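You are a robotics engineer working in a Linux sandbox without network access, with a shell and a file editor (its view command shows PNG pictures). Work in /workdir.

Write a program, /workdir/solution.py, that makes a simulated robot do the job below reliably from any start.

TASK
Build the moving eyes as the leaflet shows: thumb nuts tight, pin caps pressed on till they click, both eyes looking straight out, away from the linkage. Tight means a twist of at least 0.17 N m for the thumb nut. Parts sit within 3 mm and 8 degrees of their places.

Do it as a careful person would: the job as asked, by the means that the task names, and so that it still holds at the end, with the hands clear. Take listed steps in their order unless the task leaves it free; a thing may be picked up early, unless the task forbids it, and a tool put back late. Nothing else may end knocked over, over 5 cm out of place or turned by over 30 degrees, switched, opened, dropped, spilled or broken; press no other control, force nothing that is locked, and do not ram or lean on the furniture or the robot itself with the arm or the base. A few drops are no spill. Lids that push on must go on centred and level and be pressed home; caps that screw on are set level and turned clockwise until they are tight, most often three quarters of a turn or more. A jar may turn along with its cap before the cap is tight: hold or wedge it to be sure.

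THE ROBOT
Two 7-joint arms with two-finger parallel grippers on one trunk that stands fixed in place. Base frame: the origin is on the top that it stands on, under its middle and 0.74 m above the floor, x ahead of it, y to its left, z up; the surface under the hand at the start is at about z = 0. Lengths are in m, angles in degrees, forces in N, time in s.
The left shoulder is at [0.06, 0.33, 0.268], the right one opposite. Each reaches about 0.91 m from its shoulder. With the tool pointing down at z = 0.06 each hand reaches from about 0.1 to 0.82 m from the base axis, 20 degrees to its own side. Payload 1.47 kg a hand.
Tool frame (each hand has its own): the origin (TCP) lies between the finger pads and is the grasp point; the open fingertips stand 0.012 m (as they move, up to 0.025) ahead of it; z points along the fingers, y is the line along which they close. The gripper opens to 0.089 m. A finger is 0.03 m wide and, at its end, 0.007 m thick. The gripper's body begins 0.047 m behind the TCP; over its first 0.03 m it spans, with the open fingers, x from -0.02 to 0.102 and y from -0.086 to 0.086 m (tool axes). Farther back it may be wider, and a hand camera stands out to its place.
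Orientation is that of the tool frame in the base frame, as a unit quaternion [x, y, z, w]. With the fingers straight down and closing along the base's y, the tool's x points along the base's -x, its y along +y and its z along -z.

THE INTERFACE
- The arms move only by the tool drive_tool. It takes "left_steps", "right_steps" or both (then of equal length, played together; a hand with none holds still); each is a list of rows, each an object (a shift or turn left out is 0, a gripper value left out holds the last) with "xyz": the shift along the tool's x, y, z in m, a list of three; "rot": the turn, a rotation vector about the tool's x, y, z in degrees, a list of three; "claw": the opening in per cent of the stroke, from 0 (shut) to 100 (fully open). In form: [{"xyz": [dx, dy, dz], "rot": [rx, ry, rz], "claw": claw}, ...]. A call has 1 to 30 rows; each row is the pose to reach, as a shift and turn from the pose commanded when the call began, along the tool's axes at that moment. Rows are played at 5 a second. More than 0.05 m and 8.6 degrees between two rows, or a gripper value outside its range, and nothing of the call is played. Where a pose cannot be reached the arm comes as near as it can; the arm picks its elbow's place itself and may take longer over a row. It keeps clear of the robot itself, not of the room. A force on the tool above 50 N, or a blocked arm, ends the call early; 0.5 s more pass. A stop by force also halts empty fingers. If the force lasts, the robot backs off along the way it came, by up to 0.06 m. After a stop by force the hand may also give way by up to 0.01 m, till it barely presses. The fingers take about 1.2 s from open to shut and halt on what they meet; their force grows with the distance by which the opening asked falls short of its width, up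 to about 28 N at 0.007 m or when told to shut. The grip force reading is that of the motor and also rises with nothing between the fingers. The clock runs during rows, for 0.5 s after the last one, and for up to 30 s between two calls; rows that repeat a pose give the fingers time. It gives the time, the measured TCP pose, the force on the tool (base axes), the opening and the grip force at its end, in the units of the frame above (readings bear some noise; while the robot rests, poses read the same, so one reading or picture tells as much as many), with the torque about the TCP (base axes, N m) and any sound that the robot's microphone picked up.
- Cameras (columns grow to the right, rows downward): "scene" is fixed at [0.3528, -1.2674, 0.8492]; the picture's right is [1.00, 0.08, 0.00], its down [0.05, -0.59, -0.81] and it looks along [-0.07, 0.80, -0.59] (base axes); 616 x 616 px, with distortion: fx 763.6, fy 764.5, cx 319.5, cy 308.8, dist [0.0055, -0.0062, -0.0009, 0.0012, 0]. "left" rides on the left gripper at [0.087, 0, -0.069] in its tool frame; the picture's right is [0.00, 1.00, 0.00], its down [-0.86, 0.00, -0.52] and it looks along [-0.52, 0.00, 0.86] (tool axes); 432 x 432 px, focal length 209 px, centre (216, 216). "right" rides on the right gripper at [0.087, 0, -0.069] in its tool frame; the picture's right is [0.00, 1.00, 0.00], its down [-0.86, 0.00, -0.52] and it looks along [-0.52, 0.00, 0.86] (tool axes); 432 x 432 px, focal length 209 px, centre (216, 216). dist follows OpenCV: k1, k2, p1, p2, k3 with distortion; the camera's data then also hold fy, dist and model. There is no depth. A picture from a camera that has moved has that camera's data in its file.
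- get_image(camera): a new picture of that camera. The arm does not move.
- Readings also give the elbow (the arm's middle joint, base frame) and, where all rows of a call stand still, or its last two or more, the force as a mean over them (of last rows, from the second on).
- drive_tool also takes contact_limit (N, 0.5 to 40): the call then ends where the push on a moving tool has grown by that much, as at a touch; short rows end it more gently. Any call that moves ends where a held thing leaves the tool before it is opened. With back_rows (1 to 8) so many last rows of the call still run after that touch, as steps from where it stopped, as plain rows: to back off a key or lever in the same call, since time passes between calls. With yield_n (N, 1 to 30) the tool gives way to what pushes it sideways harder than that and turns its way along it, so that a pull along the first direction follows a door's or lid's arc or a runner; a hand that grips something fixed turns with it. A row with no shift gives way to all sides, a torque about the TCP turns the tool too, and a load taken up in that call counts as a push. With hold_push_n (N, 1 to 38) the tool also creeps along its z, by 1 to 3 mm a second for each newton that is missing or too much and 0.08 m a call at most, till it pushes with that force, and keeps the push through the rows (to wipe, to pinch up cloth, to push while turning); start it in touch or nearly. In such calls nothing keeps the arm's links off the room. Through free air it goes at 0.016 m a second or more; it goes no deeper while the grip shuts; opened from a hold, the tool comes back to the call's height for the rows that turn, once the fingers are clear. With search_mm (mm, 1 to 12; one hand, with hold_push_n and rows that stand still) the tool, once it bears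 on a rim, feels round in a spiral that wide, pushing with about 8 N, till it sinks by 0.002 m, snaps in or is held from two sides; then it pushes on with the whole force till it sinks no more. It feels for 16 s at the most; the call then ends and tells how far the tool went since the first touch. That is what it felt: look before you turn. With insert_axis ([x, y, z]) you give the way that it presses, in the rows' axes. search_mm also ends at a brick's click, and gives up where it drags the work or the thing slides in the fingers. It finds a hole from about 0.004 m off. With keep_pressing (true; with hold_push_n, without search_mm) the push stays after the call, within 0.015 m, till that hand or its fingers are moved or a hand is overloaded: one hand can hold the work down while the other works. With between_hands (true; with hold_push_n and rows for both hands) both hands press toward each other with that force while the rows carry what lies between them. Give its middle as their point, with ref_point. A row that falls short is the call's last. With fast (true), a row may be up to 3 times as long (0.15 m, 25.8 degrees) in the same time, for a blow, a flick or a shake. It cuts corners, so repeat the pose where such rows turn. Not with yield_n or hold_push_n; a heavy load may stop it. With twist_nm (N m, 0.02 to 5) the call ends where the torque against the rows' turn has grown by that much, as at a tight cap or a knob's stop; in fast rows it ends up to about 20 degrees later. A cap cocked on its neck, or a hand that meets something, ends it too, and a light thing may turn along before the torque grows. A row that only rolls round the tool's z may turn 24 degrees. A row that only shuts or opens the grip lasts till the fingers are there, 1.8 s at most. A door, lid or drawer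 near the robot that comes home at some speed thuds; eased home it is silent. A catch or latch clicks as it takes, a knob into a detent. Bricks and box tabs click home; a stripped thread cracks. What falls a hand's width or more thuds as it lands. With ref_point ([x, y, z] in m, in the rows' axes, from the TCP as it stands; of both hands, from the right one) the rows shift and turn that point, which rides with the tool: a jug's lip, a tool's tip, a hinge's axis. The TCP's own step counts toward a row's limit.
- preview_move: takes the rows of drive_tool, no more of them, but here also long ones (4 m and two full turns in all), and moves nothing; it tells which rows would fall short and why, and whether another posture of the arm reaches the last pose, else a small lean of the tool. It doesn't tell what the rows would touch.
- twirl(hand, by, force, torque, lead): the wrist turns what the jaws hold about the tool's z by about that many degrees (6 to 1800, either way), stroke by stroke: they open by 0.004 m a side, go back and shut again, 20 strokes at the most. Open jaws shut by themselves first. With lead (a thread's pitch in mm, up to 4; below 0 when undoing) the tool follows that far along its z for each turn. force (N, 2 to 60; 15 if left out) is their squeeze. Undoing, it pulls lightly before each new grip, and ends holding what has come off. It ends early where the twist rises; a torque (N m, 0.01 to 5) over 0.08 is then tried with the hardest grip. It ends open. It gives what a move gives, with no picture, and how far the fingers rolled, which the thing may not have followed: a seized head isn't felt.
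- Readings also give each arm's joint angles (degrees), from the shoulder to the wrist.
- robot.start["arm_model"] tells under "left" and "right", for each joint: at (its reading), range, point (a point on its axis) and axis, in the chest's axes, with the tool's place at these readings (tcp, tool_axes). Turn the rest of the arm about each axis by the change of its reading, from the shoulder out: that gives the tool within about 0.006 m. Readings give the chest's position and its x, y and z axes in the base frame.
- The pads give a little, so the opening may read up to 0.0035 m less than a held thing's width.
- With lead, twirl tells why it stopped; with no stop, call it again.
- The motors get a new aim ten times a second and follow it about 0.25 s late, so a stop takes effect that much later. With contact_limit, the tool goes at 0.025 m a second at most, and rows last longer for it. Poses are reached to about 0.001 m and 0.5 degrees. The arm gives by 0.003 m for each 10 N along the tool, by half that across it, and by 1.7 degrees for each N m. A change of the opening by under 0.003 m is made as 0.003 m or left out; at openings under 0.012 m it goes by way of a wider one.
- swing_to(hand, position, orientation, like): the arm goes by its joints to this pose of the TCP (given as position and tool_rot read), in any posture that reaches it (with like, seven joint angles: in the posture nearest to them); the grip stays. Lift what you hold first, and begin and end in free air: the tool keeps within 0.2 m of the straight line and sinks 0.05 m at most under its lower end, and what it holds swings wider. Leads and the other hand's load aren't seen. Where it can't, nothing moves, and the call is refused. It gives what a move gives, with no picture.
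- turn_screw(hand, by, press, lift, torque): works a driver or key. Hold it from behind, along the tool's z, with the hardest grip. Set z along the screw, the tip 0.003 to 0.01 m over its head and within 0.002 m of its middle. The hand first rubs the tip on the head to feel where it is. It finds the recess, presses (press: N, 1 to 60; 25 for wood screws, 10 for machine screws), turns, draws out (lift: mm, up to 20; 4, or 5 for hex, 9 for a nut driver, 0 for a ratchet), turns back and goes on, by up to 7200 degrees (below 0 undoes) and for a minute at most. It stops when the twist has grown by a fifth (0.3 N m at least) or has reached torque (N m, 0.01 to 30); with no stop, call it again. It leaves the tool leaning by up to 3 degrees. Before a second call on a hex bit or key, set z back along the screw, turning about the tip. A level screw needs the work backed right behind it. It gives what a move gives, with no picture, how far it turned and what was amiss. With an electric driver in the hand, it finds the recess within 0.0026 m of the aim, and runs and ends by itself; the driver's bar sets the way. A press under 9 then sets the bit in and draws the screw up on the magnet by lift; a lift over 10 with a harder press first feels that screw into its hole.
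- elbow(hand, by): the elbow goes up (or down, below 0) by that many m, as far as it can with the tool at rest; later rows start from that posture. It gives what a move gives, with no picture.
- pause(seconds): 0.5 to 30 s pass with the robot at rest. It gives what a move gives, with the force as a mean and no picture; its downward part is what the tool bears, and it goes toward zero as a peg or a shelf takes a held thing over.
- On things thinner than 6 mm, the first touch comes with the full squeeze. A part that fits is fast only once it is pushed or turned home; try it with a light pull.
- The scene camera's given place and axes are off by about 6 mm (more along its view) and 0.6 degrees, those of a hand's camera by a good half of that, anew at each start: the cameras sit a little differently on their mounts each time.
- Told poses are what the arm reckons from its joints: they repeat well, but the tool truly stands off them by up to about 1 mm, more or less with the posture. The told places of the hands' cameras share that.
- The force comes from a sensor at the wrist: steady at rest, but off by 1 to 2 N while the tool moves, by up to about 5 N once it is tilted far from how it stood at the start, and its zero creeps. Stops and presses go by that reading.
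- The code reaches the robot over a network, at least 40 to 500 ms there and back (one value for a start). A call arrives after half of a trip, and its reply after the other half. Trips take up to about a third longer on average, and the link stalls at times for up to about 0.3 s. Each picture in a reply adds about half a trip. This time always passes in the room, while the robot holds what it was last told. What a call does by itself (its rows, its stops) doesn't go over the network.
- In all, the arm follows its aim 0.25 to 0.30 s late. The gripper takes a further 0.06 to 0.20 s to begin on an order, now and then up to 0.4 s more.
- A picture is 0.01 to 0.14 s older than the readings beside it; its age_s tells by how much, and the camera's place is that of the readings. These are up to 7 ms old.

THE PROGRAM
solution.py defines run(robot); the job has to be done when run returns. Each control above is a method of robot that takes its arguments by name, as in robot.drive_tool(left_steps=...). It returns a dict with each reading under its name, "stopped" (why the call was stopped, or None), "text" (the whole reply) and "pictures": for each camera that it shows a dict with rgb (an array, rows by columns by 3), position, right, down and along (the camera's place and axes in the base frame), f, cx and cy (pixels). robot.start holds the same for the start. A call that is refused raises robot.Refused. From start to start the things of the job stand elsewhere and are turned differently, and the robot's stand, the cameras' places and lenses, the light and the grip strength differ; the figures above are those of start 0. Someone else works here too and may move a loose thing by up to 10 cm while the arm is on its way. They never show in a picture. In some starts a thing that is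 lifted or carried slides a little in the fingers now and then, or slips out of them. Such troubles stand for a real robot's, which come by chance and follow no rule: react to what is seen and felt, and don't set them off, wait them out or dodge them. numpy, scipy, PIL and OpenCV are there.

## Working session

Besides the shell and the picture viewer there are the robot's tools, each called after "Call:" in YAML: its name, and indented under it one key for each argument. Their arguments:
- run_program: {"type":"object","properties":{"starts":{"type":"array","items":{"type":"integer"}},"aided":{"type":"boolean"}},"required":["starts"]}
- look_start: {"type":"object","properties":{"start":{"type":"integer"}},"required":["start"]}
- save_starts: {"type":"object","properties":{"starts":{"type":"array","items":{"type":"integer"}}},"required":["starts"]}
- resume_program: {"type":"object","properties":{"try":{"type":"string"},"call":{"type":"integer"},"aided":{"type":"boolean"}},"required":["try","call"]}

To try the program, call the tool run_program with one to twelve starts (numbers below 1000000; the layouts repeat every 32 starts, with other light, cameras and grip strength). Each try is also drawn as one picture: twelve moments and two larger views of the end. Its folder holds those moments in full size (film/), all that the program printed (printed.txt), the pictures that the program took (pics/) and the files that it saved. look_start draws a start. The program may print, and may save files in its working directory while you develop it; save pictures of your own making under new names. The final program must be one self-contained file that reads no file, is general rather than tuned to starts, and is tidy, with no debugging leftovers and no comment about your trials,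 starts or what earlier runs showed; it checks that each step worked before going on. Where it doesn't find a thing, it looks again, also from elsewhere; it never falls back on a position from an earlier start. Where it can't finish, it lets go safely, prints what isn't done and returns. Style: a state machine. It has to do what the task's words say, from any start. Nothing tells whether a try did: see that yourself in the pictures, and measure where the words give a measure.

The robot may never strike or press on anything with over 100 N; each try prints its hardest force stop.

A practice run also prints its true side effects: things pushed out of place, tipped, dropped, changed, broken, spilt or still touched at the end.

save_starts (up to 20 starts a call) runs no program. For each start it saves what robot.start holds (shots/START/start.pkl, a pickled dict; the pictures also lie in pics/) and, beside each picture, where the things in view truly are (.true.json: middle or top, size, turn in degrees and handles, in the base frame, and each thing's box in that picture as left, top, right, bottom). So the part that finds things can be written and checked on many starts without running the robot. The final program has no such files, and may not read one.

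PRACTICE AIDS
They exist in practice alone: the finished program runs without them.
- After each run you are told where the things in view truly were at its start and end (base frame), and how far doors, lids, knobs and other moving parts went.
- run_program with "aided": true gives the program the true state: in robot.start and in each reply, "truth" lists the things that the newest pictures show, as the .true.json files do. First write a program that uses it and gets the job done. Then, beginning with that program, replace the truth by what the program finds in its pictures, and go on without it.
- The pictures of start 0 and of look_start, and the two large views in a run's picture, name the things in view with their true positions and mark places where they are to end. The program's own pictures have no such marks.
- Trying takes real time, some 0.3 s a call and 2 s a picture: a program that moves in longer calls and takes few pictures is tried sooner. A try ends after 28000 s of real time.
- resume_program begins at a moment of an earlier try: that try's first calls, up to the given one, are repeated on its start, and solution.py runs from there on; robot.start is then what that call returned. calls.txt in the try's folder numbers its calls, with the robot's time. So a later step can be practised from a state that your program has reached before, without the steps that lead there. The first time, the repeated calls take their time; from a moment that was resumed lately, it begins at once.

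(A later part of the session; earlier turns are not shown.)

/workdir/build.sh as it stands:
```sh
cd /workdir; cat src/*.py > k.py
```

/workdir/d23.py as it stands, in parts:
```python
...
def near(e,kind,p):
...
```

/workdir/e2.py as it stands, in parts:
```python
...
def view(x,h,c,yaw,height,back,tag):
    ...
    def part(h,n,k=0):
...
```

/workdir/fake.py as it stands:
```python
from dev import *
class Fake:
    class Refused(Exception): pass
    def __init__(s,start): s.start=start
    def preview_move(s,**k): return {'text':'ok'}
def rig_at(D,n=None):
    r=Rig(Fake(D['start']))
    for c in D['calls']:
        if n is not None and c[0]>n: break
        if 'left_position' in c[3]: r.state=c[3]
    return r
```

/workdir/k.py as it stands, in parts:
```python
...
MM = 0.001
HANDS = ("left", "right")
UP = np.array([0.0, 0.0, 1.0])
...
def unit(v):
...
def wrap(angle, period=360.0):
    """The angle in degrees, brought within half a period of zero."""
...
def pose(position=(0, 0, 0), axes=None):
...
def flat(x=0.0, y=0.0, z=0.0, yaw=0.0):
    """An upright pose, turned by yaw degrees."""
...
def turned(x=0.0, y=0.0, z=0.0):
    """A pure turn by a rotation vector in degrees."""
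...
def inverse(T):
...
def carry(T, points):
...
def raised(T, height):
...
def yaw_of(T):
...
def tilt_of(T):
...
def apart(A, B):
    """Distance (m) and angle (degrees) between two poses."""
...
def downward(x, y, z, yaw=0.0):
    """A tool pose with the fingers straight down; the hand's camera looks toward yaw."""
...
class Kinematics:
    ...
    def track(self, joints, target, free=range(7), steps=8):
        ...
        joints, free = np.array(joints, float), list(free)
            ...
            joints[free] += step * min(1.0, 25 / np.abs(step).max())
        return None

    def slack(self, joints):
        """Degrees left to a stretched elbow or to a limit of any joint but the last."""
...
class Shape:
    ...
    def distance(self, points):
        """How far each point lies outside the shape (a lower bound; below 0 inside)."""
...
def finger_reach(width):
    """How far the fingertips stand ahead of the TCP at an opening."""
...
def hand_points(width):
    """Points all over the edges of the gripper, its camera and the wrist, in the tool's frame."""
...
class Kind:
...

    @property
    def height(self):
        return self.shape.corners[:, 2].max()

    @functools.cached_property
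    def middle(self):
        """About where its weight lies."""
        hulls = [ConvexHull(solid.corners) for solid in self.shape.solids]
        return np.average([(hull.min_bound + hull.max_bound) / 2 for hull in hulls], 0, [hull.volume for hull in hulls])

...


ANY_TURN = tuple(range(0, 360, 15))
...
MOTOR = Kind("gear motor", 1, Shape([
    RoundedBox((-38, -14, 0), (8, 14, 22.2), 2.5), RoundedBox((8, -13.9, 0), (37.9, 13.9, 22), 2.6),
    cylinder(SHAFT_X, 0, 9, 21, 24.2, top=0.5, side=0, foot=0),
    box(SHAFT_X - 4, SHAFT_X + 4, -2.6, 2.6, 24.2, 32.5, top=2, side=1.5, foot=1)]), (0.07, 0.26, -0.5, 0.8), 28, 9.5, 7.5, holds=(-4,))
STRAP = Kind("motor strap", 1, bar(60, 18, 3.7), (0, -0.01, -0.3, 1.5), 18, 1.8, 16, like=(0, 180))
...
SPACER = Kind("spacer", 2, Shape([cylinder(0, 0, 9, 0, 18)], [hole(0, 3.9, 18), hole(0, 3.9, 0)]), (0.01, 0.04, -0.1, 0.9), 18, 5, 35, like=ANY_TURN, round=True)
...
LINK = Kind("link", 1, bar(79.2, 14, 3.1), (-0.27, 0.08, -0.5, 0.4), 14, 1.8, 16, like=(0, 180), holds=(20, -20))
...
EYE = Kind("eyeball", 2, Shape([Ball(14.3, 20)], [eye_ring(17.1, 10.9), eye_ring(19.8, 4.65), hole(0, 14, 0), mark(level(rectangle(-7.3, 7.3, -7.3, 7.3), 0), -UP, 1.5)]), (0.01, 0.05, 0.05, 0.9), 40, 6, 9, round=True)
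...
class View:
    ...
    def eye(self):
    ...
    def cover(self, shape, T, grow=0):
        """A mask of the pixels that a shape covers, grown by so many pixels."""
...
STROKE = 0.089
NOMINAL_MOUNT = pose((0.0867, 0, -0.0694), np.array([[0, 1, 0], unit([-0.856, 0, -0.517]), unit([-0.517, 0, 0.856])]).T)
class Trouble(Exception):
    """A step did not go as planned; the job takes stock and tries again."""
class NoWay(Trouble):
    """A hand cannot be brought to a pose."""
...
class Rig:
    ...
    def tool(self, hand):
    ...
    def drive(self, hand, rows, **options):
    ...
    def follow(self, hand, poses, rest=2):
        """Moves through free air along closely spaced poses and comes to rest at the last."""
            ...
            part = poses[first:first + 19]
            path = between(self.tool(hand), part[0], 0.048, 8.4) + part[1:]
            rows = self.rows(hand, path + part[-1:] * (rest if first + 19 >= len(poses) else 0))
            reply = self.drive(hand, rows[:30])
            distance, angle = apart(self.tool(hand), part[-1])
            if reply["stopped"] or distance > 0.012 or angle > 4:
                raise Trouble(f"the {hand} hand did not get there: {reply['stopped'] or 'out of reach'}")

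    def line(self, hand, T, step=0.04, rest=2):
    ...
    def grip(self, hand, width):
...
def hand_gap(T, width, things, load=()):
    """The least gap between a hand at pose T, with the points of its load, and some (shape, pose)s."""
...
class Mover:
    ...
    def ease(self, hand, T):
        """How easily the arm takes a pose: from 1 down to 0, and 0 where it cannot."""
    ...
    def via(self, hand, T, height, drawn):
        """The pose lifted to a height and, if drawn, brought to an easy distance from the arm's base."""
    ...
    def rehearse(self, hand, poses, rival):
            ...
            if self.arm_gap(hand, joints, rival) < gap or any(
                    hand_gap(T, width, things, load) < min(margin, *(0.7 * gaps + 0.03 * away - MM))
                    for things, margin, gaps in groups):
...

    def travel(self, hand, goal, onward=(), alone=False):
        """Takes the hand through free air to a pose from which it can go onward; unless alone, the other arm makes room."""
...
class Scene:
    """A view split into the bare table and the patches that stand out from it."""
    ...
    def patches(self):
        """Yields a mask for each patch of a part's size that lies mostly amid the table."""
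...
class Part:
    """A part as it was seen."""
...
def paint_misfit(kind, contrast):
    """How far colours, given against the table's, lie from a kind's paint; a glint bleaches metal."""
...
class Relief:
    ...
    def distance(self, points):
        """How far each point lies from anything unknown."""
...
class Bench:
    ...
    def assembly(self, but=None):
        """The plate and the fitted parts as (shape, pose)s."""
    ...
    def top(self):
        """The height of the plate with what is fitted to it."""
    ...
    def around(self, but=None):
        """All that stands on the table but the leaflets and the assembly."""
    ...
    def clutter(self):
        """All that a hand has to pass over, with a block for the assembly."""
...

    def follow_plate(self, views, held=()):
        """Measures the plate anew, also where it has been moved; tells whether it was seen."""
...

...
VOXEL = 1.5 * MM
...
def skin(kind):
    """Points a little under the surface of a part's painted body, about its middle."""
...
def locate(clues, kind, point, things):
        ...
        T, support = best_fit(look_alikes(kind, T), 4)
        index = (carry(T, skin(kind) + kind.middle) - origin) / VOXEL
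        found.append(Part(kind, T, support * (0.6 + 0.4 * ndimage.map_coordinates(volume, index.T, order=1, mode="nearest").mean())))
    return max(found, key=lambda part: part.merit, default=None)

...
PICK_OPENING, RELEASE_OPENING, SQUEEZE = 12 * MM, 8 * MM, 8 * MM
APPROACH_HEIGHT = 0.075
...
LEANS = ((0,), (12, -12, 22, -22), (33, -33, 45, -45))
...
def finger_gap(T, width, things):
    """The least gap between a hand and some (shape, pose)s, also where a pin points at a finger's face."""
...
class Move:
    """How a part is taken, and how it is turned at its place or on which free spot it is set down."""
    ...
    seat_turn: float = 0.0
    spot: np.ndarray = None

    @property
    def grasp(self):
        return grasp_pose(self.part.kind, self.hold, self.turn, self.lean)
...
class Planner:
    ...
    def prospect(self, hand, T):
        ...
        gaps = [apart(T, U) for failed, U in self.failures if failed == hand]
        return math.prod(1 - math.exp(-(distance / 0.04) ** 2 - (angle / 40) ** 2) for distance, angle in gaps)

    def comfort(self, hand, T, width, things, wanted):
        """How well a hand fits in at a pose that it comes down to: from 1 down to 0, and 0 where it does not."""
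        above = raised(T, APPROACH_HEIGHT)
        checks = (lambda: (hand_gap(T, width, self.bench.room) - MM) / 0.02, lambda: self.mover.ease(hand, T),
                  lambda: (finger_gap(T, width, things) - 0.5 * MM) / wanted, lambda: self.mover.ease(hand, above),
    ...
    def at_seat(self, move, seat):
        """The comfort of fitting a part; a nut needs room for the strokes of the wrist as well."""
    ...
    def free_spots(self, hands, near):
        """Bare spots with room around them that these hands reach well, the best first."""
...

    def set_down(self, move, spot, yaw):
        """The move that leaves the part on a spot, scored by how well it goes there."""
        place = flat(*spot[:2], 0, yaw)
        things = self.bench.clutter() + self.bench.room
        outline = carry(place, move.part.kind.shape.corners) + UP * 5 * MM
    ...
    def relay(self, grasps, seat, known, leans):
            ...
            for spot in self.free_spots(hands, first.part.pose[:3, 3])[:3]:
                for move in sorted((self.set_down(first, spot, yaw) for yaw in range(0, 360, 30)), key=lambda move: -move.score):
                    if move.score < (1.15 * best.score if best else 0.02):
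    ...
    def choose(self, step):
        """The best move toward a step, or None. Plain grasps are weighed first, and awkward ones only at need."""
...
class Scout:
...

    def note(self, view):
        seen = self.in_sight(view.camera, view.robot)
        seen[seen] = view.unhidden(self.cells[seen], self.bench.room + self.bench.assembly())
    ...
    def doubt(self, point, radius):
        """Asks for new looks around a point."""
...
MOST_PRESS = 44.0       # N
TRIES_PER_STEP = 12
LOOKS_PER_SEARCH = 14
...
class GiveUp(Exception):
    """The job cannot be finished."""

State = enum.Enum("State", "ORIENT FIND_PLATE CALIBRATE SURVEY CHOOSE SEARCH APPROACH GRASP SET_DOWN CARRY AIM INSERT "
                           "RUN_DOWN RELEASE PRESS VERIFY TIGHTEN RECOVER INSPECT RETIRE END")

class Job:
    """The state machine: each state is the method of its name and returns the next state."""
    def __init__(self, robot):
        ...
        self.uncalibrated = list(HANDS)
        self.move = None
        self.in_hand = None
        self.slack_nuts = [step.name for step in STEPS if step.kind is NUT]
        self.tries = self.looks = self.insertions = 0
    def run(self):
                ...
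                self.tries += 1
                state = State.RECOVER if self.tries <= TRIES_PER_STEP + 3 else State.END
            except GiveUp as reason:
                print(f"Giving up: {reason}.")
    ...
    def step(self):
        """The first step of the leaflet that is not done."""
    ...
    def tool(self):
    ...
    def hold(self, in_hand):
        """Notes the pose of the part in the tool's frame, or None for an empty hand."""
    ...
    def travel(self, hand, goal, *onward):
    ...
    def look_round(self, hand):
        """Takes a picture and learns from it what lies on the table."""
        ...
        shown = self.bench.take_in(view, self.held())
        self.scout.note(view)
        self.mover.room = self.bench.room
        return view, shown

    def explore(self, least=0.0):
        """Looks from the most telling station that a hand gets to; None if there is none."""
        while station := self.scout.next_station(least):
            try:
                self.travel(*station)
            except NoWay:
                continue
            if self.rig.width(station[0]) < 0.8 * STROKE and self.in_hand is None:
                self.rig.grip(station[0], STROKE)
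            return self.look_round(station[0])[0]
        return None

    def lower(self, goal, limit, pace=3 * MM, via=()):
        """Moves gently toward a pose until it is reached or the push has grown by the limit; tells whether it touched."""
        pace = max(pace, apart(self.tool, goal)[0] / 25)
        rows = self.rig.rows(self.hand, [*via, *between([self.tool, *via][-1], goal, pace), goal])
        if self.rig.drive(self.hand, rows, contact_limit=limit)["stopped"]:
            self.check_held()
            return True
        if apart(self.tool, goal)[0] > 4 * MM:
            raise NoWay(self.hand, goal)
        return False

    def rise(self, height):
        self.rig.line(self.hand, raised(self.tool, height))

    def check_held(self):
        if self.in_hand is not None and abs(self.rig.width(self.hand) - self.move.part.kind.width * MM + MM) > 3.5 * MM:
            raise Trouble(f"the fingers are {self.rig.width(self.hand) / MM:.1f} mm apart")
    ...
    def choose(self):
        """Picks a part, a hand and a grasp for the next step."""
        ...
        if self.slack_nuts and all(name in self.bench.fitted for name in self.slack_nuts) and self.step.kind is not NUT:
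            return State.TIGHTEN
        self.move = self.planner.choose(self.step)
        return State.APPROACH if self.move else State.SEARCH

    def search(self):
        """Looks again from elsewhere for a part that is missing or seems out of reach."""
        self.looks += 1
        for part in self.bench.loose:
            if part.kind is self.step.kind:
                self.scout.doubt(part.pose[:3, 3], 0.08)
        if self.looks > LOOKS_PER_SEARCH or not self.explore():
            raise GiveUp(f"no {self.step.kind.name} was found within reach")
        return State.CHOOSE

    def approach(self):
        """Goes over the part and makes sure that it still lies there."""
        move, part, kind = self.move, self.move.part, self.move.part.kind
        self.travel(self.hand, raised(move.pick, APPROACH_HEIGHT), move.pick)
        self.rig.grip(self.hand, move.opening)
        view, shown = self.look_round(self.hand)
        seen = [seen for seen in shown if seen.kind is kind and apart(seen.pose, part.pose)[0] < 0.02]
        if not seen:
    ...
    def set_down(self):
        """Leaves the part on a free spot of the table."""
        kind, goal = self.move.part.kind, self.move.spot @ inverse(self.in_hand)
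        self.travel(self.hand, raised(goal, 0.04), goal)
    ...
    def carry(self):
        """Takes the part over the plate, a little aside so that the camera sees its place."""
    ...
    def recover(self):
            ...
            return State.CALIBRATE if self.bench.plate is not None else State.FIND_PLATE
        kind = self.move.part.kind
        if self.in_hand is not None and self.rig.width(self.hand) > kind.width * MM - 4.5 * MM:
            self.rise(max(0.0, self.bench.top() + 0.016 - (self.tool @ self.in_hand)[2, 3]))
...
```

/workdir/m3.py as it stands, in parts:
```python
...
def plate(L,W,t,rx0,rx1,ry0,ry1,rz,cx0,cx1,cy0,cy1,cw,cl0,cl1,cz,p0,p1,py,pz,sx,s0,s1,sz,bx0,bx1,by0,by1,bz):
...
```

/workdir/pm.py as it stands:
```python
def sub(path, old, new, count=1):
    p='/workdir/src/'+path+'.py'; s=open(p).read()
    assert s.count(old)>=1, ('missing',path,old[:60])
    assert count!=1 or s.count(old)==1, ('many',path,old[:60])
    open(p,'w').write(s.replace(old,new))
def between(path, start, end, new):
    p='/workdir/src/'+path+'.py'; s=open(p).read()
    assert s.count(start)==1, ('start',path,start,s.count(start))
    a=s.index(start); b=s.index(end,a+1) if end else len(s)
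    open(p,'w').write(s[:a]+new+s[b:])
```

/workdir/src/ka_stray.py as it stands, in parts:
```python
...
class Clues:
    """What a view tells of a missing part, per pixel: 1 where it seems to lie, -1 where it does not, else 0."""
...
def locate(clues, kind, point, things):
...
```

```bash
cd /workdir && cat > src/la_rescue.py <<'E'


# ---------------------------------------------------------------- standing a fallen part up

@dataclasses.dataclass(eq=False)
class Rescue:
    """How a part that lies anyhow is taken, and in which pose it is let go."""
    score: float
    part: Part
    pick: np.ndarray
    width: float
    spot: np.ndarray
    hand: str = None

    @property
    def grasp(self):
        return inverse(self.part.pose) @ self.pick

    @property
    def opening(self):
        return self.width + RELEASE_OPENING


def pinches(part):
    """Yields the nearly level lines along which a part can be pinched, with its width there and the points that bear."""
    kind, up = part.kind, part.pose[2, :3]
    body = np.vstack([solid.corners for solid in kind.shape.solids[:2 if kind is MOTOR else 1]])
    low, high = body.min(0), body.max(0)
    ticks = [np.linspace(a + MM, b - MM, round((b - a) / (2 * MM))) for a, b in zip(low, high)]
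    options = [(axis, high[k] - low[k], itertools.product(*ticks[:k], [(low[k] + high[k]) / 2], *ticks[k + 1:]))
               for k, axis in enumerate(np.eye(3))]
    if kind.round:
        waist = [kind.shape.solids[0].centre] if kind is EYE else [UP * z for z in ticks[2]]
        angles = math.atan2(up[0], -up[1]) + np.radians(np.arange(0, 180, 20))
        options = [(np.array([math.cos(a), math.sin(a), 0]), kind.width * MM, waist) for a in angles] + options[2:] * (kind is SPACER)
    for axis, width, points in options:
        if abs(axis @ up) < (0.3 if kind.round else 0.6) and width < STROKE - RELEASE_OPENING:
            yield part.pose[:3, :3] @ axis, width, carry(part.pose, list(points))


def clutches(line, width, points):
    """Yields tool poses that shut along a line on these points, each with how firm that hold is, up to 1."""
    reach, anchors = finger_reach(width), []
    for point in sorted(points, key=lambda point: np.linalg.norm(point - points.mean(0))):
        if all(np.linalg.norm(point - anchor) > 0.3 * np.ptp(points, axis=0).max() for anchor in anchors):
            anchors.append(point)
    down = unit(line * line[2] - UP)
    for y, lean, anchor, aside, depth in itertools.product((line, -line), range(-65, 46, 10), anchors, (-9, 0, 9), (2, 5, 9)):
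        T = pose(anchor, np.c_[np.cross(y, down), y, down]) @ turned(y=lean + 5) @ flat(aside * MM, 0, depth * MM - reach)
        x, _, z = carry(inverse(T), points).T
        inside = np.minimum(0.015 - abs(x), reach - z)
        yield T, min(np.sort(inside)[-min(3, len(inside))] / (4 * MM), 1.0)


def landings(part, line):
    """Turns that bring a part toward upright before it is let go, and for each what it is worth once the part has settled."""
    corners = carry(pose(axes=part.pose[:3, :3]), part.kind.shape.corners - part.kind.middle)
    aside = unit(np.cross(line, UP))
    axes = [unit(np.cross(part.pose[:3, 2], UP) + 1e-6 * line)] if tilt_of(part.pose) < 160 else [line, -line, aside, -aside]
    turns, worths = [], []
    for axis in axes:
        angles = tilt_of(part.pose) % 5 + np.arange(-45, 226, 5)
        R = Rotation.from_rotvec(np.outer(angles, axis), degrees=True).as_matrix()
        heights = np.pad(-(R[:, 2] @ corners.T).min(1), 1, constant_values=1.0)
        rests = np.arange(len(angles))
        for _ in angles:
            rests += np.argmin([heights[rests + 1], heights[rests], heights[rests + 2]], axis=0).choose([0, -1, 1])
        tilts = np.degrees(np.arccos(np.clip(R[rests, 2] @ part.pose[:3, 2], -1, 1)))
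        worth = np.where(tilts < 10, 1.0, np.where(tilts < tilt_of(part.pose) - 40, 0.4, 0.12 * (tilts < tilt_of(part.pose) + 10)))
        turns.append(R)
        worths.append(ndimage.minimum_filter1d(worth, 5) * np.clip(1 - abs(angles - angles[rests]) / 80, 0, 1))
    turns = np.vstack(turns)
    return turns, np.concatenate(worths), (turns[:, 2] @ corners.T).min(1)


def rescues(part):
    """The ways to take a part and let it go low over the table, judged by the hand's own shape alone; the best first."""
    middle, options = carry(part.pose, part.kind.middle), []
    for line, width, points in pinches(part):
        hand = hand_points(round((width + RELEASE_OPENING) / MM))
        hand = hand[ConvexHull(hand).vertices]
        turns, worths, feet = landings(part, line)
        for T, firmness in clutches(line, width, points):
            outline = carry(T, hand)
            if firmness > 0.3 and outline[:, 2].min() > 1.5 * MM:
                falls = np.maximum(feet - (turns[:, 2] @ (outline - middle).T).min(1) + 1.5 * MM, 0)
                leans = np.degrees(np.arccos(np.clip(-turns[:, 2] @ T[:3, 2], -1, 1)))
                scores = worths * np.maximum(1 - falls / 0.016, 0) * (leans < 66) * (1 - leans / 250)
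                k = scores.argmax()
                spot = pose(UP * (falls[k] - feet[k]), turns[k] @ part.pose[:3, :3]) @ pose(-part.kind.middle)
                options.append(Rescue(scores[k] * firmness * (1 - (180 - tilt_of(T)) / 250), part, T, width, spot))
    return sorted((option for option in options if option.score > 0.02), key=lambda option: -option.score)


def plan_rescue(planner, part):
    """The best rescue that an arm can make among the things that stand around, or None."""
    bench, best = planner.bench, None
    if part.kind in (STRAP, SPACER, LINK) and tilt_of(part.pose) > 90:
        part.pose = part.pose @ flat(z=part.kind.height) @ turned(x=180)
    things = bench.around(but=part) + bench.assembly()
    spots = {hand: planner.free_spots([hand], part.pose[:3, 3])[:4] for hand in HANDS}
    for option in rescues(part)[:2500]:
        if best and option.score < 1.2 * best.score:
            break
        room = (finger_gap(option.pick, option.opening, things + [(part.kind.shape, part.pose)]) - 0.5 * MM) / (2 * MM)
        if option.score * min(room, 1.0) <= (1.1 * best.score if best else 0.0):
            continue
        for hand in HANDS:
            move = dataclasses.replace(option, hand=hand, score=min(room, planner.comfort(hand, option.pick, option.opening, [], MM)))
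            for spot, yaw in itertools.product(spots[hand], range(0, 360, 45)):
                if option.score * math.sqrt(move.score) <= (1.1 * best.score if best else 0.0):
                    break
                found = planner.set_down(move, flat(*spot[:2], 0, yaw) @ option.spot)
                found.score = option.score * math.sqrt(max(found.score, 0.0))
                if found.score > (best.score if best else 0.0):
                    best = found
    return best
E
python3 - <<'E'
from pm import *
sub('l_plan','''    def set_down(self, move, spot, yaw):
        """The move that leaves the part on a spot, scored by how well it goes there."""
        place = flat(*spot[:2], 0, yaw)
''','''    def set_down(self, move, place):
        """The move that leaves the part in a place on the table, scored by how well it goes there."""
''')
sub('l_plan',"self.set_down(first, spot, yaw) for yaw","self.set_down(first, flat(*spot[:2], 0, yaw)) for yaw")
sub('l_plan','''    @property
    def opening(self):
        return (self.part.kind.width + 0.7 * abs(self.skew)) * MM + PICK_OPENING
''','''    @property
    def width(self):
        return self.part.kind.width * MM

    @property
    def opening(self):
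        return self.width + 0.7 * abs(self.skew) * MM + PICK_OPENING
''')
sub('l_plan','''        return math.prod(1 - math.exp(-(distance / 0.04) ** 2 - (angle / 40) ** 2) for distance, angle in gaps)''',
'''        return math.prod(1 - math.exp(-(distance / 0.04) ** 2) * (0.4 + 0.6 * math.exp(-(angle / 40) ** 2)) for distance, angle in gaps)''')
sub('l_plan','''        checks = (lambda: (hand_gap(T, width, self.bench.room) - MM) / 0.02, lambda: self.mover.ease(hand, T),''',
'''        checks = (lambda: (carry(T, hand_points(round(width / MM)))[:, 2].min() + 0.3 * MM) / MM,
                  lambda: (hand_gap(T, width, self.bench.room) - MM) / 0.02, lambda: self.mover.ease(hand, T),''')
sub('ka_stray','''        index = (carry(T, skin(kind) + kind.middle) - origin) / VOXEL
        found.append(Part(kind, T, support * (0.6 + 0.4 * ndimage.map_coordinates(volume, index.T, order=1, mode="nearest").mean())))
''','''        points = carry(T, skin(kind) + kind.middle)
        filled = ndimage.map_coordinates(volume, ((points - origin) / VOXEL).T, order=1, mode="nearest").mean()
        sunk = np.min([points[:, 2], *(shape.distance(carry(inverse(U), points)) for shape, U in things)], axis=0) < -MM
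        found.append(Part(kind, T, support * (0.6 + 0.4 * filled) * (1 - 3 * sunk.mean())))
''')
E
sh build.sh; cat d7.py | head -40
```

```text
from fake import *
import sys
def setup(i):
    d=SURVEYS[i]
    V,D=load(d); F=D['extra']['floor']; rig=rig_at(D); mv=Mover(rig)
    tints={h:table_tint([v for v in V if v.hand==h][:3],F) for h in HANDS}
    F=foot_line([v for v in V if v.tag=="survey"],tints,F); b=Bench(F,tints,[np.zeros(3)] + [a.shoulder for a in rig.arms.values()]); b.plate=tpose([t for t in all_truth(V) if 'plate' in t['name']][0])
    for v in V:
        if v.tag=='survey' or v.index%3==2: b.take_in(v)
    mv.room=b.room; return b,mv,Planner(mv,b)
def why(b,mv,part,h,T,w):
    a=mv.rig.arms[h]; q=a.solve(T); things=b.around(but=part)+b.assembly()
    g=[(round(finger_gap(T,w,[t])*1000,1),i) for i,t in enumerate(things)]
    return f"room {hand_gap(T,w,b.room)*1000:.0f} ease {mv.ease(h,T):.2f}/{mv.ease(h,raised(T,0.075)):.2f} "+('noik' if q is None else f"slack {a.slack(q):.0f} j7 {q[6]:.0f} armgap {mv.arm_gap(h,q,mv.column(other(h)))*1000:.0f}")+f" gap {min(g)}"
if __name__=='__main__':
    b,mv,pl=setup(10)
    for k in (MOTOR,STRAP,LINK):
        p=[p for p in b.loose if p.kind is k][0]
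        for h in HANDS:
            for t in (0,180): print(k.name,h,t,why(b,mv,p,h,p.pose@grasp_pose(k,0,t,0),k.width*MM+0.012))
    p=max([p for p in b.loose if p.kind is NUT],key=lambda p:p.pose[0,3]); print(carry(inverse(b.floor),p.pose[:3,3]))
    for lean in (22,-22):
        for t in range(0,360,30):
            T=p.pose@grasp_pose(NUT,0,t,lean); print(lean,round(yaw_of(T)),why(b,mv,p,'right',T,0.037))
    for st in STEPS[:10]: b.fitted[st.name]=Part(st.kind,b.seat(st))
    for h in HANDS:
        for t in (0,180): print('seat link',why(b,mv,None,h,b.plate@b.seat(STEPS[10])@grasp_pose(LINK,0,t,0),0.022))
```

```bash
cd /workdir && python3 - <<'E'
from pm import *
# rescue data
sub('la_rescue','''    spot: np.ndarray
    hand: str = None
''','''    rest: np.ndarray        # its pose over the spot as it is let go
    hand: str = None
    spot: np.ndarray = None
''')
sub('la_rescue',"                spot = pose(UP * (falls[k]","                rest = pose(UP * (falls[k]")
sub('la_rescue',"part, T, width, spot))","part, T, width, rest))")
sub('la_rescue',"planner.set_down(move, flat(*spot[:2], 0, yaw) @ option.spot)","planner.set_down(move, spot, yaw)")
between('la_rescue','''    if part.kind in (STRAP, SPACER, LINK)''','''    things = bench''','')
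sub('ka_stray','''        points = carry(T, skin(kind) + kind.middle)
''','''        if kind in (STRAP, SPACER, LINK) and tilt_of(T) > 90:
            T = T @ flat(z=kind.height) @ turned(x=180)
        points = carry(T, skin(kind) + kind.middle)
''')
sub('l_plan','''    def set_down(self, move, place):
        """The move that leaves the part in a place on the table, scored by how well it goes there."""
''','''    def set_down(self, move, spot, yaw):
        """The move that leaves the part on a spot, scored by how well it goes there."""
        place = flat(*spot[:2], 0, yaw) @ move.rest
''')
sub('l_plan',"self.set_down(first, flat(*spot[:2], 0, yaw)) for yaw","self.set_down(first, spot, yaw) for yaw")
sub('l_plan','''    spot: np.ndarray = None

''','''    spot: np.ndarray = None
    rest = np.eye(4)

''')
sub('l_plan','''    def note(self, view):
        seen = self.in_sight''','''    def close_ups(self, point):
        """(hand, pose, line of sight, worth) for the poses that show a point from near by."""
        things, options = self.bench.clutter(), []
        for hand, yaw, (back, height) in itertools.product(HANDS, range(0, 360, 30), ((0.04, 0.12), (0.07, 0.17), (0.15, 0.2), (-0.15, 0.17))):
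            T = flat(*point[:2], 0, yaw) @ downward(-back, 0, height)
            if hand_gap(T, STROKE, self.bench.room + things) > 0.02 and (ease := self.mover.ease(hand, T)) > 0.15:
                options.append((hand, T, unit(point - (T @ NOMINAL_MOUNT)[:3, 3]), min(ease, 0.5) - height - 0.5 * abs(back)))
        return options

    def note(self, view):
        seen = self.in_sight''')
# hunt
open('src/ka_stray.py','a').write('''

class Hunt:
    """The search for a part that fell or is not among those that stand upright on the table."""

    def __init__(self, bench, kind, origin):
        self.bench, self.kind, self.origin = bench, kind, origin * [1, 1, 0]
        self.sound = [part.pose for part in bench.loose if part.kind is kind]
        self.places = [(0.05, self.origin)]
        self.places += [(0.08, carry(bench.plate, (x, 0, 0))) for x in (-0.055, 0.055)]
        self.examined = []
        self.found = None

    def known(self):
        """All that is not the missing part, as (shape, pose)s."""
        loose = [part for part in self.bench.loose
                 if part.kind is not self.kind or any(apart(part.pose, T)[0] < 0.01 for T in self.sound)]
        return self.bench.room + self.bench.assembly() + [(part.kind.shape, part.pose) for part in loose]

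    def note(self, view):
        """Enters the patches on the table that have the part's paint and size."""
        hidden = np.any([view.blocked] + [view.cover(*thing, 3) for thing in self.known()], axis=0)
        scene = Scene(view, self.bench.tints[view.hand], self.bench.floor, hidden)
        for mask, points in scene.patches():
            size = np.ptp(points, axis=0).max() / self.kind.radius
            if paint_misfit(self.kind, scene.contrast[mask].mean(0)) < 0.075 and 1 < size < 4.5:
                self.places.append((0.0, points.mean(0)))

    def next_place(self, farthest):
        """Takes the likeliest place off the list that has not been examined; None if there is none so near."""
        options = [(doubt + np.linalg.norm(point - self.origin), point) for doubt, point in self.places
                   if all(np.linalg.norm(point - done) > 0.04 for done in self.examined)]
        cost, point = min(options, key=lambda option: option[0], default=(np.inf, None))
        if cost > farthest:
            return None
        self.examined.append(point)
        return point

    def examine(self, views, point):
        """Looks for the part near a point in views from several sides, and keeps the best find."""
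        things = self.known()
        part = locate([Clues(view, self.kind, self.bench.tints[view.hand], things) for view in views], self.kind, point, things)
        if part and part.merit > (self.found.merit if self.found else 0.33):
            self.found = part
''')
sub('k_bench','''    def follow_plate(self''','''    def clear(self, part):
        """Forgets whatever else was thought to stand where a part has been found."""
        middle = carry(part.pose, part.kind.middle)
        self.loose = [known for known in self.loose if known.kind is not part.kind or np.linalg.norm(known.pose[:3, 3] - middle) > 0.025]
        self.relief.clear[0] |= part.kind.shape.distance(carry(inverse(part.pose), self.relief.cells.reshape(-1, 3) + UP * middle[2])
                                                         ).reshape(self.relief.bare.shape) < 0.015
        self.relief.field = None

    def follow_plate(self''')
# motion
sub('h_motion',"min(margin, *(0.7 * gaps + 0.03 * away - MM))","min(margin, *(gaps - 0.3 * abs(gaps) + 0.03 * away - MM))")
sub('g_rig','''            path = between(self.tool(hand), part[0], 0.048, 8.4) + part[1:]
            rows = self.rows(hand, path + part[-1:] * (rest if first + 19 >= len(poses) else 0))
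            reply = self.drive(hand, rows[:30])
            distance, angle = apart(self.tool(hand), part[-1])
            if reply["stopped"] or distance > 0.012 or angle > 4:
                raise Trouble(f"the {hand} hand did not get there: {reply['stopped'] or 'out of reach'}")
''','''            path = [self.tool(hand), *between(self.tool(hand), part[0], 0.048, 8.4), *part[1:]]
            rows = self.rows(hand, path[1:] + part[-1:] * (rest if first + 19 >= len(poses) else 0))
            stopped = self.drive(hand, rows[:30])["stopped"] or ""
            distance, angle = apart(self.tool(hand), part[-1])
            if "left the tool" in stopped:
                raise Trouble(f"the part slipped out of the {hand} hand")
            if stopped or distance > 0.012 or angle > 4:
                if stopped:
                    reached = np.argmin([np.dot(apart(self.tool(hand), T), (1, 0.005)) for T in path])
                    self.drive(hand, self.rows(hand, between(self.tool(hand), path[max(reached - 1, 0)], 0.02)))
                raise NoWay(hand, poses[-1])
''')
# job
sub('m_job','TRIES_PER_STEP = 12','TRIES_PER_STEP = 20')
sub('m_job','''"ORIENT FIND_PLATE CALIBRATE SURVEY CHOOSE SEARCH APPROACH GRASP SET_DOWN CARRY AIM INSERT "
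                           "RUN_DOWN RELEASE PRESS VERIFY TIGHTEN RECOVER INSPECT RETIRE END")''',
'''"ORIENT FIND_PLATE CALIBRATE SURVEY CHOOSE SEARCH APPROACH GRASP SET_DOWN CARRY AIM INSERT "
                           "RUN_DOWN RELEASE PRESS VERIFY TIGHTEN RECOVER HUNT RESCUE RESEAT INSPECT RETIRE END")''')
sub('m_job','''        self.move = None
        self.in_hand = None
''','''        self.move = self.in_hand = self.missing = None
''')
sub('m_job','''                state = State.RECOVER if self.tries <= TRIES_PER_STEP + 3 else State.END
''','''                state = State.RECOVER if self.tries <= TRIES_PER_STEP + 3 else State.RETIRE
''')
sub('m_job','''        self.scout.note(view)
        self.mover.room = self.bench.room
        return view, shown
''','''        self.scout.note(view)
        if self.missing:
            self.missing.note(view)
        self.mover.room = self.bench.room
        return view, shown

    def look_from(self, hand, T):
        """Looks round from a pose with the fingers wide open; None if the hand does not get there."""
        try:
            self.travel(hand, T)
        except NoWay:
            return None
        if self.rig.width(hand) < 0.8 * STROKE:
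            self.rig.grip(hand, STROKE)
        return self.look_round(hand)[0]

    def look_at(self, point):
        """Views of a point from up to three sides."""
        options, views = self.scout.close_ups(point), []

        def worth(option):
            hand, T, sight, worth = option
            fresh = min((np.linalg.norm(sight - unit(point - view.eye)) for view in views), default=0.0)
            return worth + min(fresh, 0.9) - 0.3 * apart(self.rig.tool(hand), T)[0]

        for _ in range(9):
            if options and len(views) < 3:
                options.sort(key=worth)
                hand, T, *_ = options.pop()
                views += filter(None, [self.look_from(hand, T)])
        return views
''')
between('m_job','''            try:
                self.travel(*station)''','''        return None

    def lower''','''            if view := self.look_from(*station):
                return view
''')
sub('m_job',"abs(self.rig.width(self.hand) - self.move.part.kind.width * MM + MM) > 3.5 * MM","abs(self.rig.width(self.hand) - self.move.width + MM) > 3.5 * MM")
sub('m_job','''            return State.TIGHTEN
        self.move = self.planner.choose(self.step)''','''            return State.TIGHTEN
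        if self.missing:
            return State.HUNT
        self.move = self.planner.choose(self.step)''')
between('m_job','''        self.looks += 1
        for part in self.bench.loose:''','''    def approach''','''        self.looks += 1
        seen = [part for part in self.bench.loose if part.kind is self.step.kind]
        for part in seen:
            self.scout.doubt(part.pose[:3, 3], 0.08)
        if self.looks == LOOKS_PER_SEARCH // 2 and not seen:
            self.missing = Hunt(self.bench, self.step.kind, self.bench.plate[:3, 3])
        elif self.looks > 2 * LOOKS_PER_SEARCH or not self.explore():
            raise GiveUp(f"no {self.step.kind.name} was found within reach")
        return State.CHOOSE

''')
between('m_job','''        kind, goal = self.move.part.kind, self.move.spot @ inverse(self.in_hand)''','''        self.look_round(self.hand)
        self.tries += 1''','''        move, goal = self.move, self.move.spot @ inverse(self.in_hand)
        self.travel(self.hand, raised(goal, 0.04), goal)
        self.check_held()
        self.lower(raised(goal, -2 * MM), 4, 2 * MM)
        self.rig.grip(self.hand, move.opening)
        self.hold(None)
        if isinstance(move, Rescue):
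            self.missing = Hunt(self.bench, move.part.kind, move.spot[:3, 3])
        else:
            self.bench.note(Part(move.part.kind, move.spot, 0.6, 0.3))
        clear = self.tool @ flat(z=-0.025)
        self.rig.follow(self.hand, [clear, *between(clear, raised(clear, 0.05))])
''')
between('m_job','''        kind = self.move.part.kind
        if self.in_hand is not None and self.rig.width''',None,'''        if self.in_hand is not None and abs(self.rig.width(self.hand) - self.move.width + MM) < 3.5 * MM:
            self.rise(max(0.0, self.bench.top() + 0.016 - (self.tool @ self.in_hand)[2, 3]))
            moves = [self.planner.set_down(dataclasses.replace(self.move, score=1.0), spot, yaw)
                     for spot in self.planner.free_spots([self.hand], self.tool[:3, 3]) for yaw in range(0, 360, 45)]
            if not moves:
                raise GiveUp("there is no free spot on the table")
            self.move = max(moves, key=lambda move: move.score)
            return State.SET_DOWN
        if self.in_hand is not None:
            self.lose(self.tool[:3, 3])
            self.rig.grip(self.hand, self.rig.width(self.hand) + RELEASE_OPENING)
        self.rise(max(0.0, 0.13 - self.tool[2, 3]))
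        self.look_round(self.hand)
        return State.CHOOSE

    def lose(self, point):
        """Notes that the part is no longer in the hand, and about where it should be."""
        self.hold(None)
        self.missing = Hunt(self.bench, self.move.part.kind, point)
        self.scout.doubt(point, 0.15)

    def hunt(self):
        """Examines one place after another for a missing part, and looks farther afield when none is left."""
        hunt = self.missing
        point = hunt.next_place(0.25 + 0.06 * self.looks)
        if point is not None and len(views := self.look_at(point)) > 1:
            hunt.examine(views, point)
        self.looks += 1
        if not (hunt.found and hunt.found.merit > 0.52 - 0.015 * self.looks):
            if self.looks > 2 * LOOKS_PER_SEARCH or (point is None and not self.explore()):
                raise GiveUp(f"a {hunt.kind.name} is lost")
            return State.HUNT
        part, seat = hunt.found, self.bench.plate @ self.bench.seat(self.step)
        self.bench.clear(part)
        if tilt_of(part.pose) < 10 and abs(part.pose[2, 3]) < 4 * MM:
            self.bench.note(Part(part.kind, flat(*part.pose[:2, 3], 0, yaw_of(part.pose)), part.merit, 0.25))
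            self.missing, self.looks = None, 0
            return State.CHOOSE
        distance, angle = apart(part.pose, seat)
        angle = tilt_of(part.pose) if part.kind.like is ANY_TURN else abs(wrap(angle, 360 / len(part.kind.like)))
        return State.RESEAT if distance < (part.kind.proud + 2) * MM and angle < 7 else State.RESCUE

    def rescue(self):
        """Takes a part that has fallen over or onto the plate, to stand it up on the table."""
        part = self.missing.found
        self.missing, self.looks = Hunt(self.bench, part.kind, part.pose[:3, 3]), 0
        self.tries += 1
        move = plan_rescue(self.planner, part)
        if move is None:
            self.tries += 4
            raise Trouble(f"the fallen {part.kind.name} cannot be taken hold of")
        self.move = move
        self.travel(self.hand, raised(move.pick @ flat(z=-0.04), 0.04), move.pick)
        self.rig.grip(self.hand, move.opening)
        self.rig.line(self.hand, move.pick @ flat(z=-0.04))
        if self.lower(move.pick, 5, 2 * MM) and apart(self.tool, move.pick)[0] > 3 * MM:
            self.planner.failures.append((self.hand, move.pick))
            raise Trouble("the fingers met something on the way down")
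        self.rig.grip(self.hand, move.width - SQUEEZE)
        self.hold(inverse(self.tool) @ part.pose)
        self.check_held()
        if self.lower(raised(self.tool @ flat(z=-0.01), 0.03), 12, 2 * MM):
            self.rig.grip(self.hand, move.opening)
            self.hold(None)
            self.planner.failures.append((self.hand, move.pick))
            raise Trouble(f"the fallen {part.kind.name} is caught")
        self.missing = None
        return State.SET_DOWN

    def reseat(self):
        """Goes back to a part that lies in its place, to finish it."""
        self.missing, self.looks = None, 0
        seat, kind = self.bench.plate @ self.bench.seat(self.step), self.step.kind
        part = Part(kind, raised(seat, self.hunted_height(seat)))
        moves = [Move(0.0, part, *style) for style in itertools.product(HANDS, kind.holds, range(0, 360, 30 if kind.round else 180), LEANS[0])]
        self.move = max(moves, key=lambda move: self.planner.at_seat(move, seat))
        return State.VERIFY

    def inspect(self):
        return State.RETIRE

    def retire(self):
        """Lets go of what is still held, on whatever lies under it, and lifts the hands clear of the work."""
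        if self.in_hand is not None:
            with contextlib.suppress(Trouble):
                self.lower(raised(self.tool, -self.tool[2, 3]), 4)
            with contextlib.suppress(Trouble):
                self.rig.grip(self.hand, self.move.opening)
                self.hold(None)
                self.rise(APPROACH_HEIGHT)
        for hand in HANDS if self.bench else ():
            with contextlib.suppress(Trouble):
                self.travel(hand, self.mover.via(hand, self.rig.tool(hand), 0.25, True))
        return State.END


def run(robot):
    Job(robot).run()
''')
E
```

```text
(no output)
```

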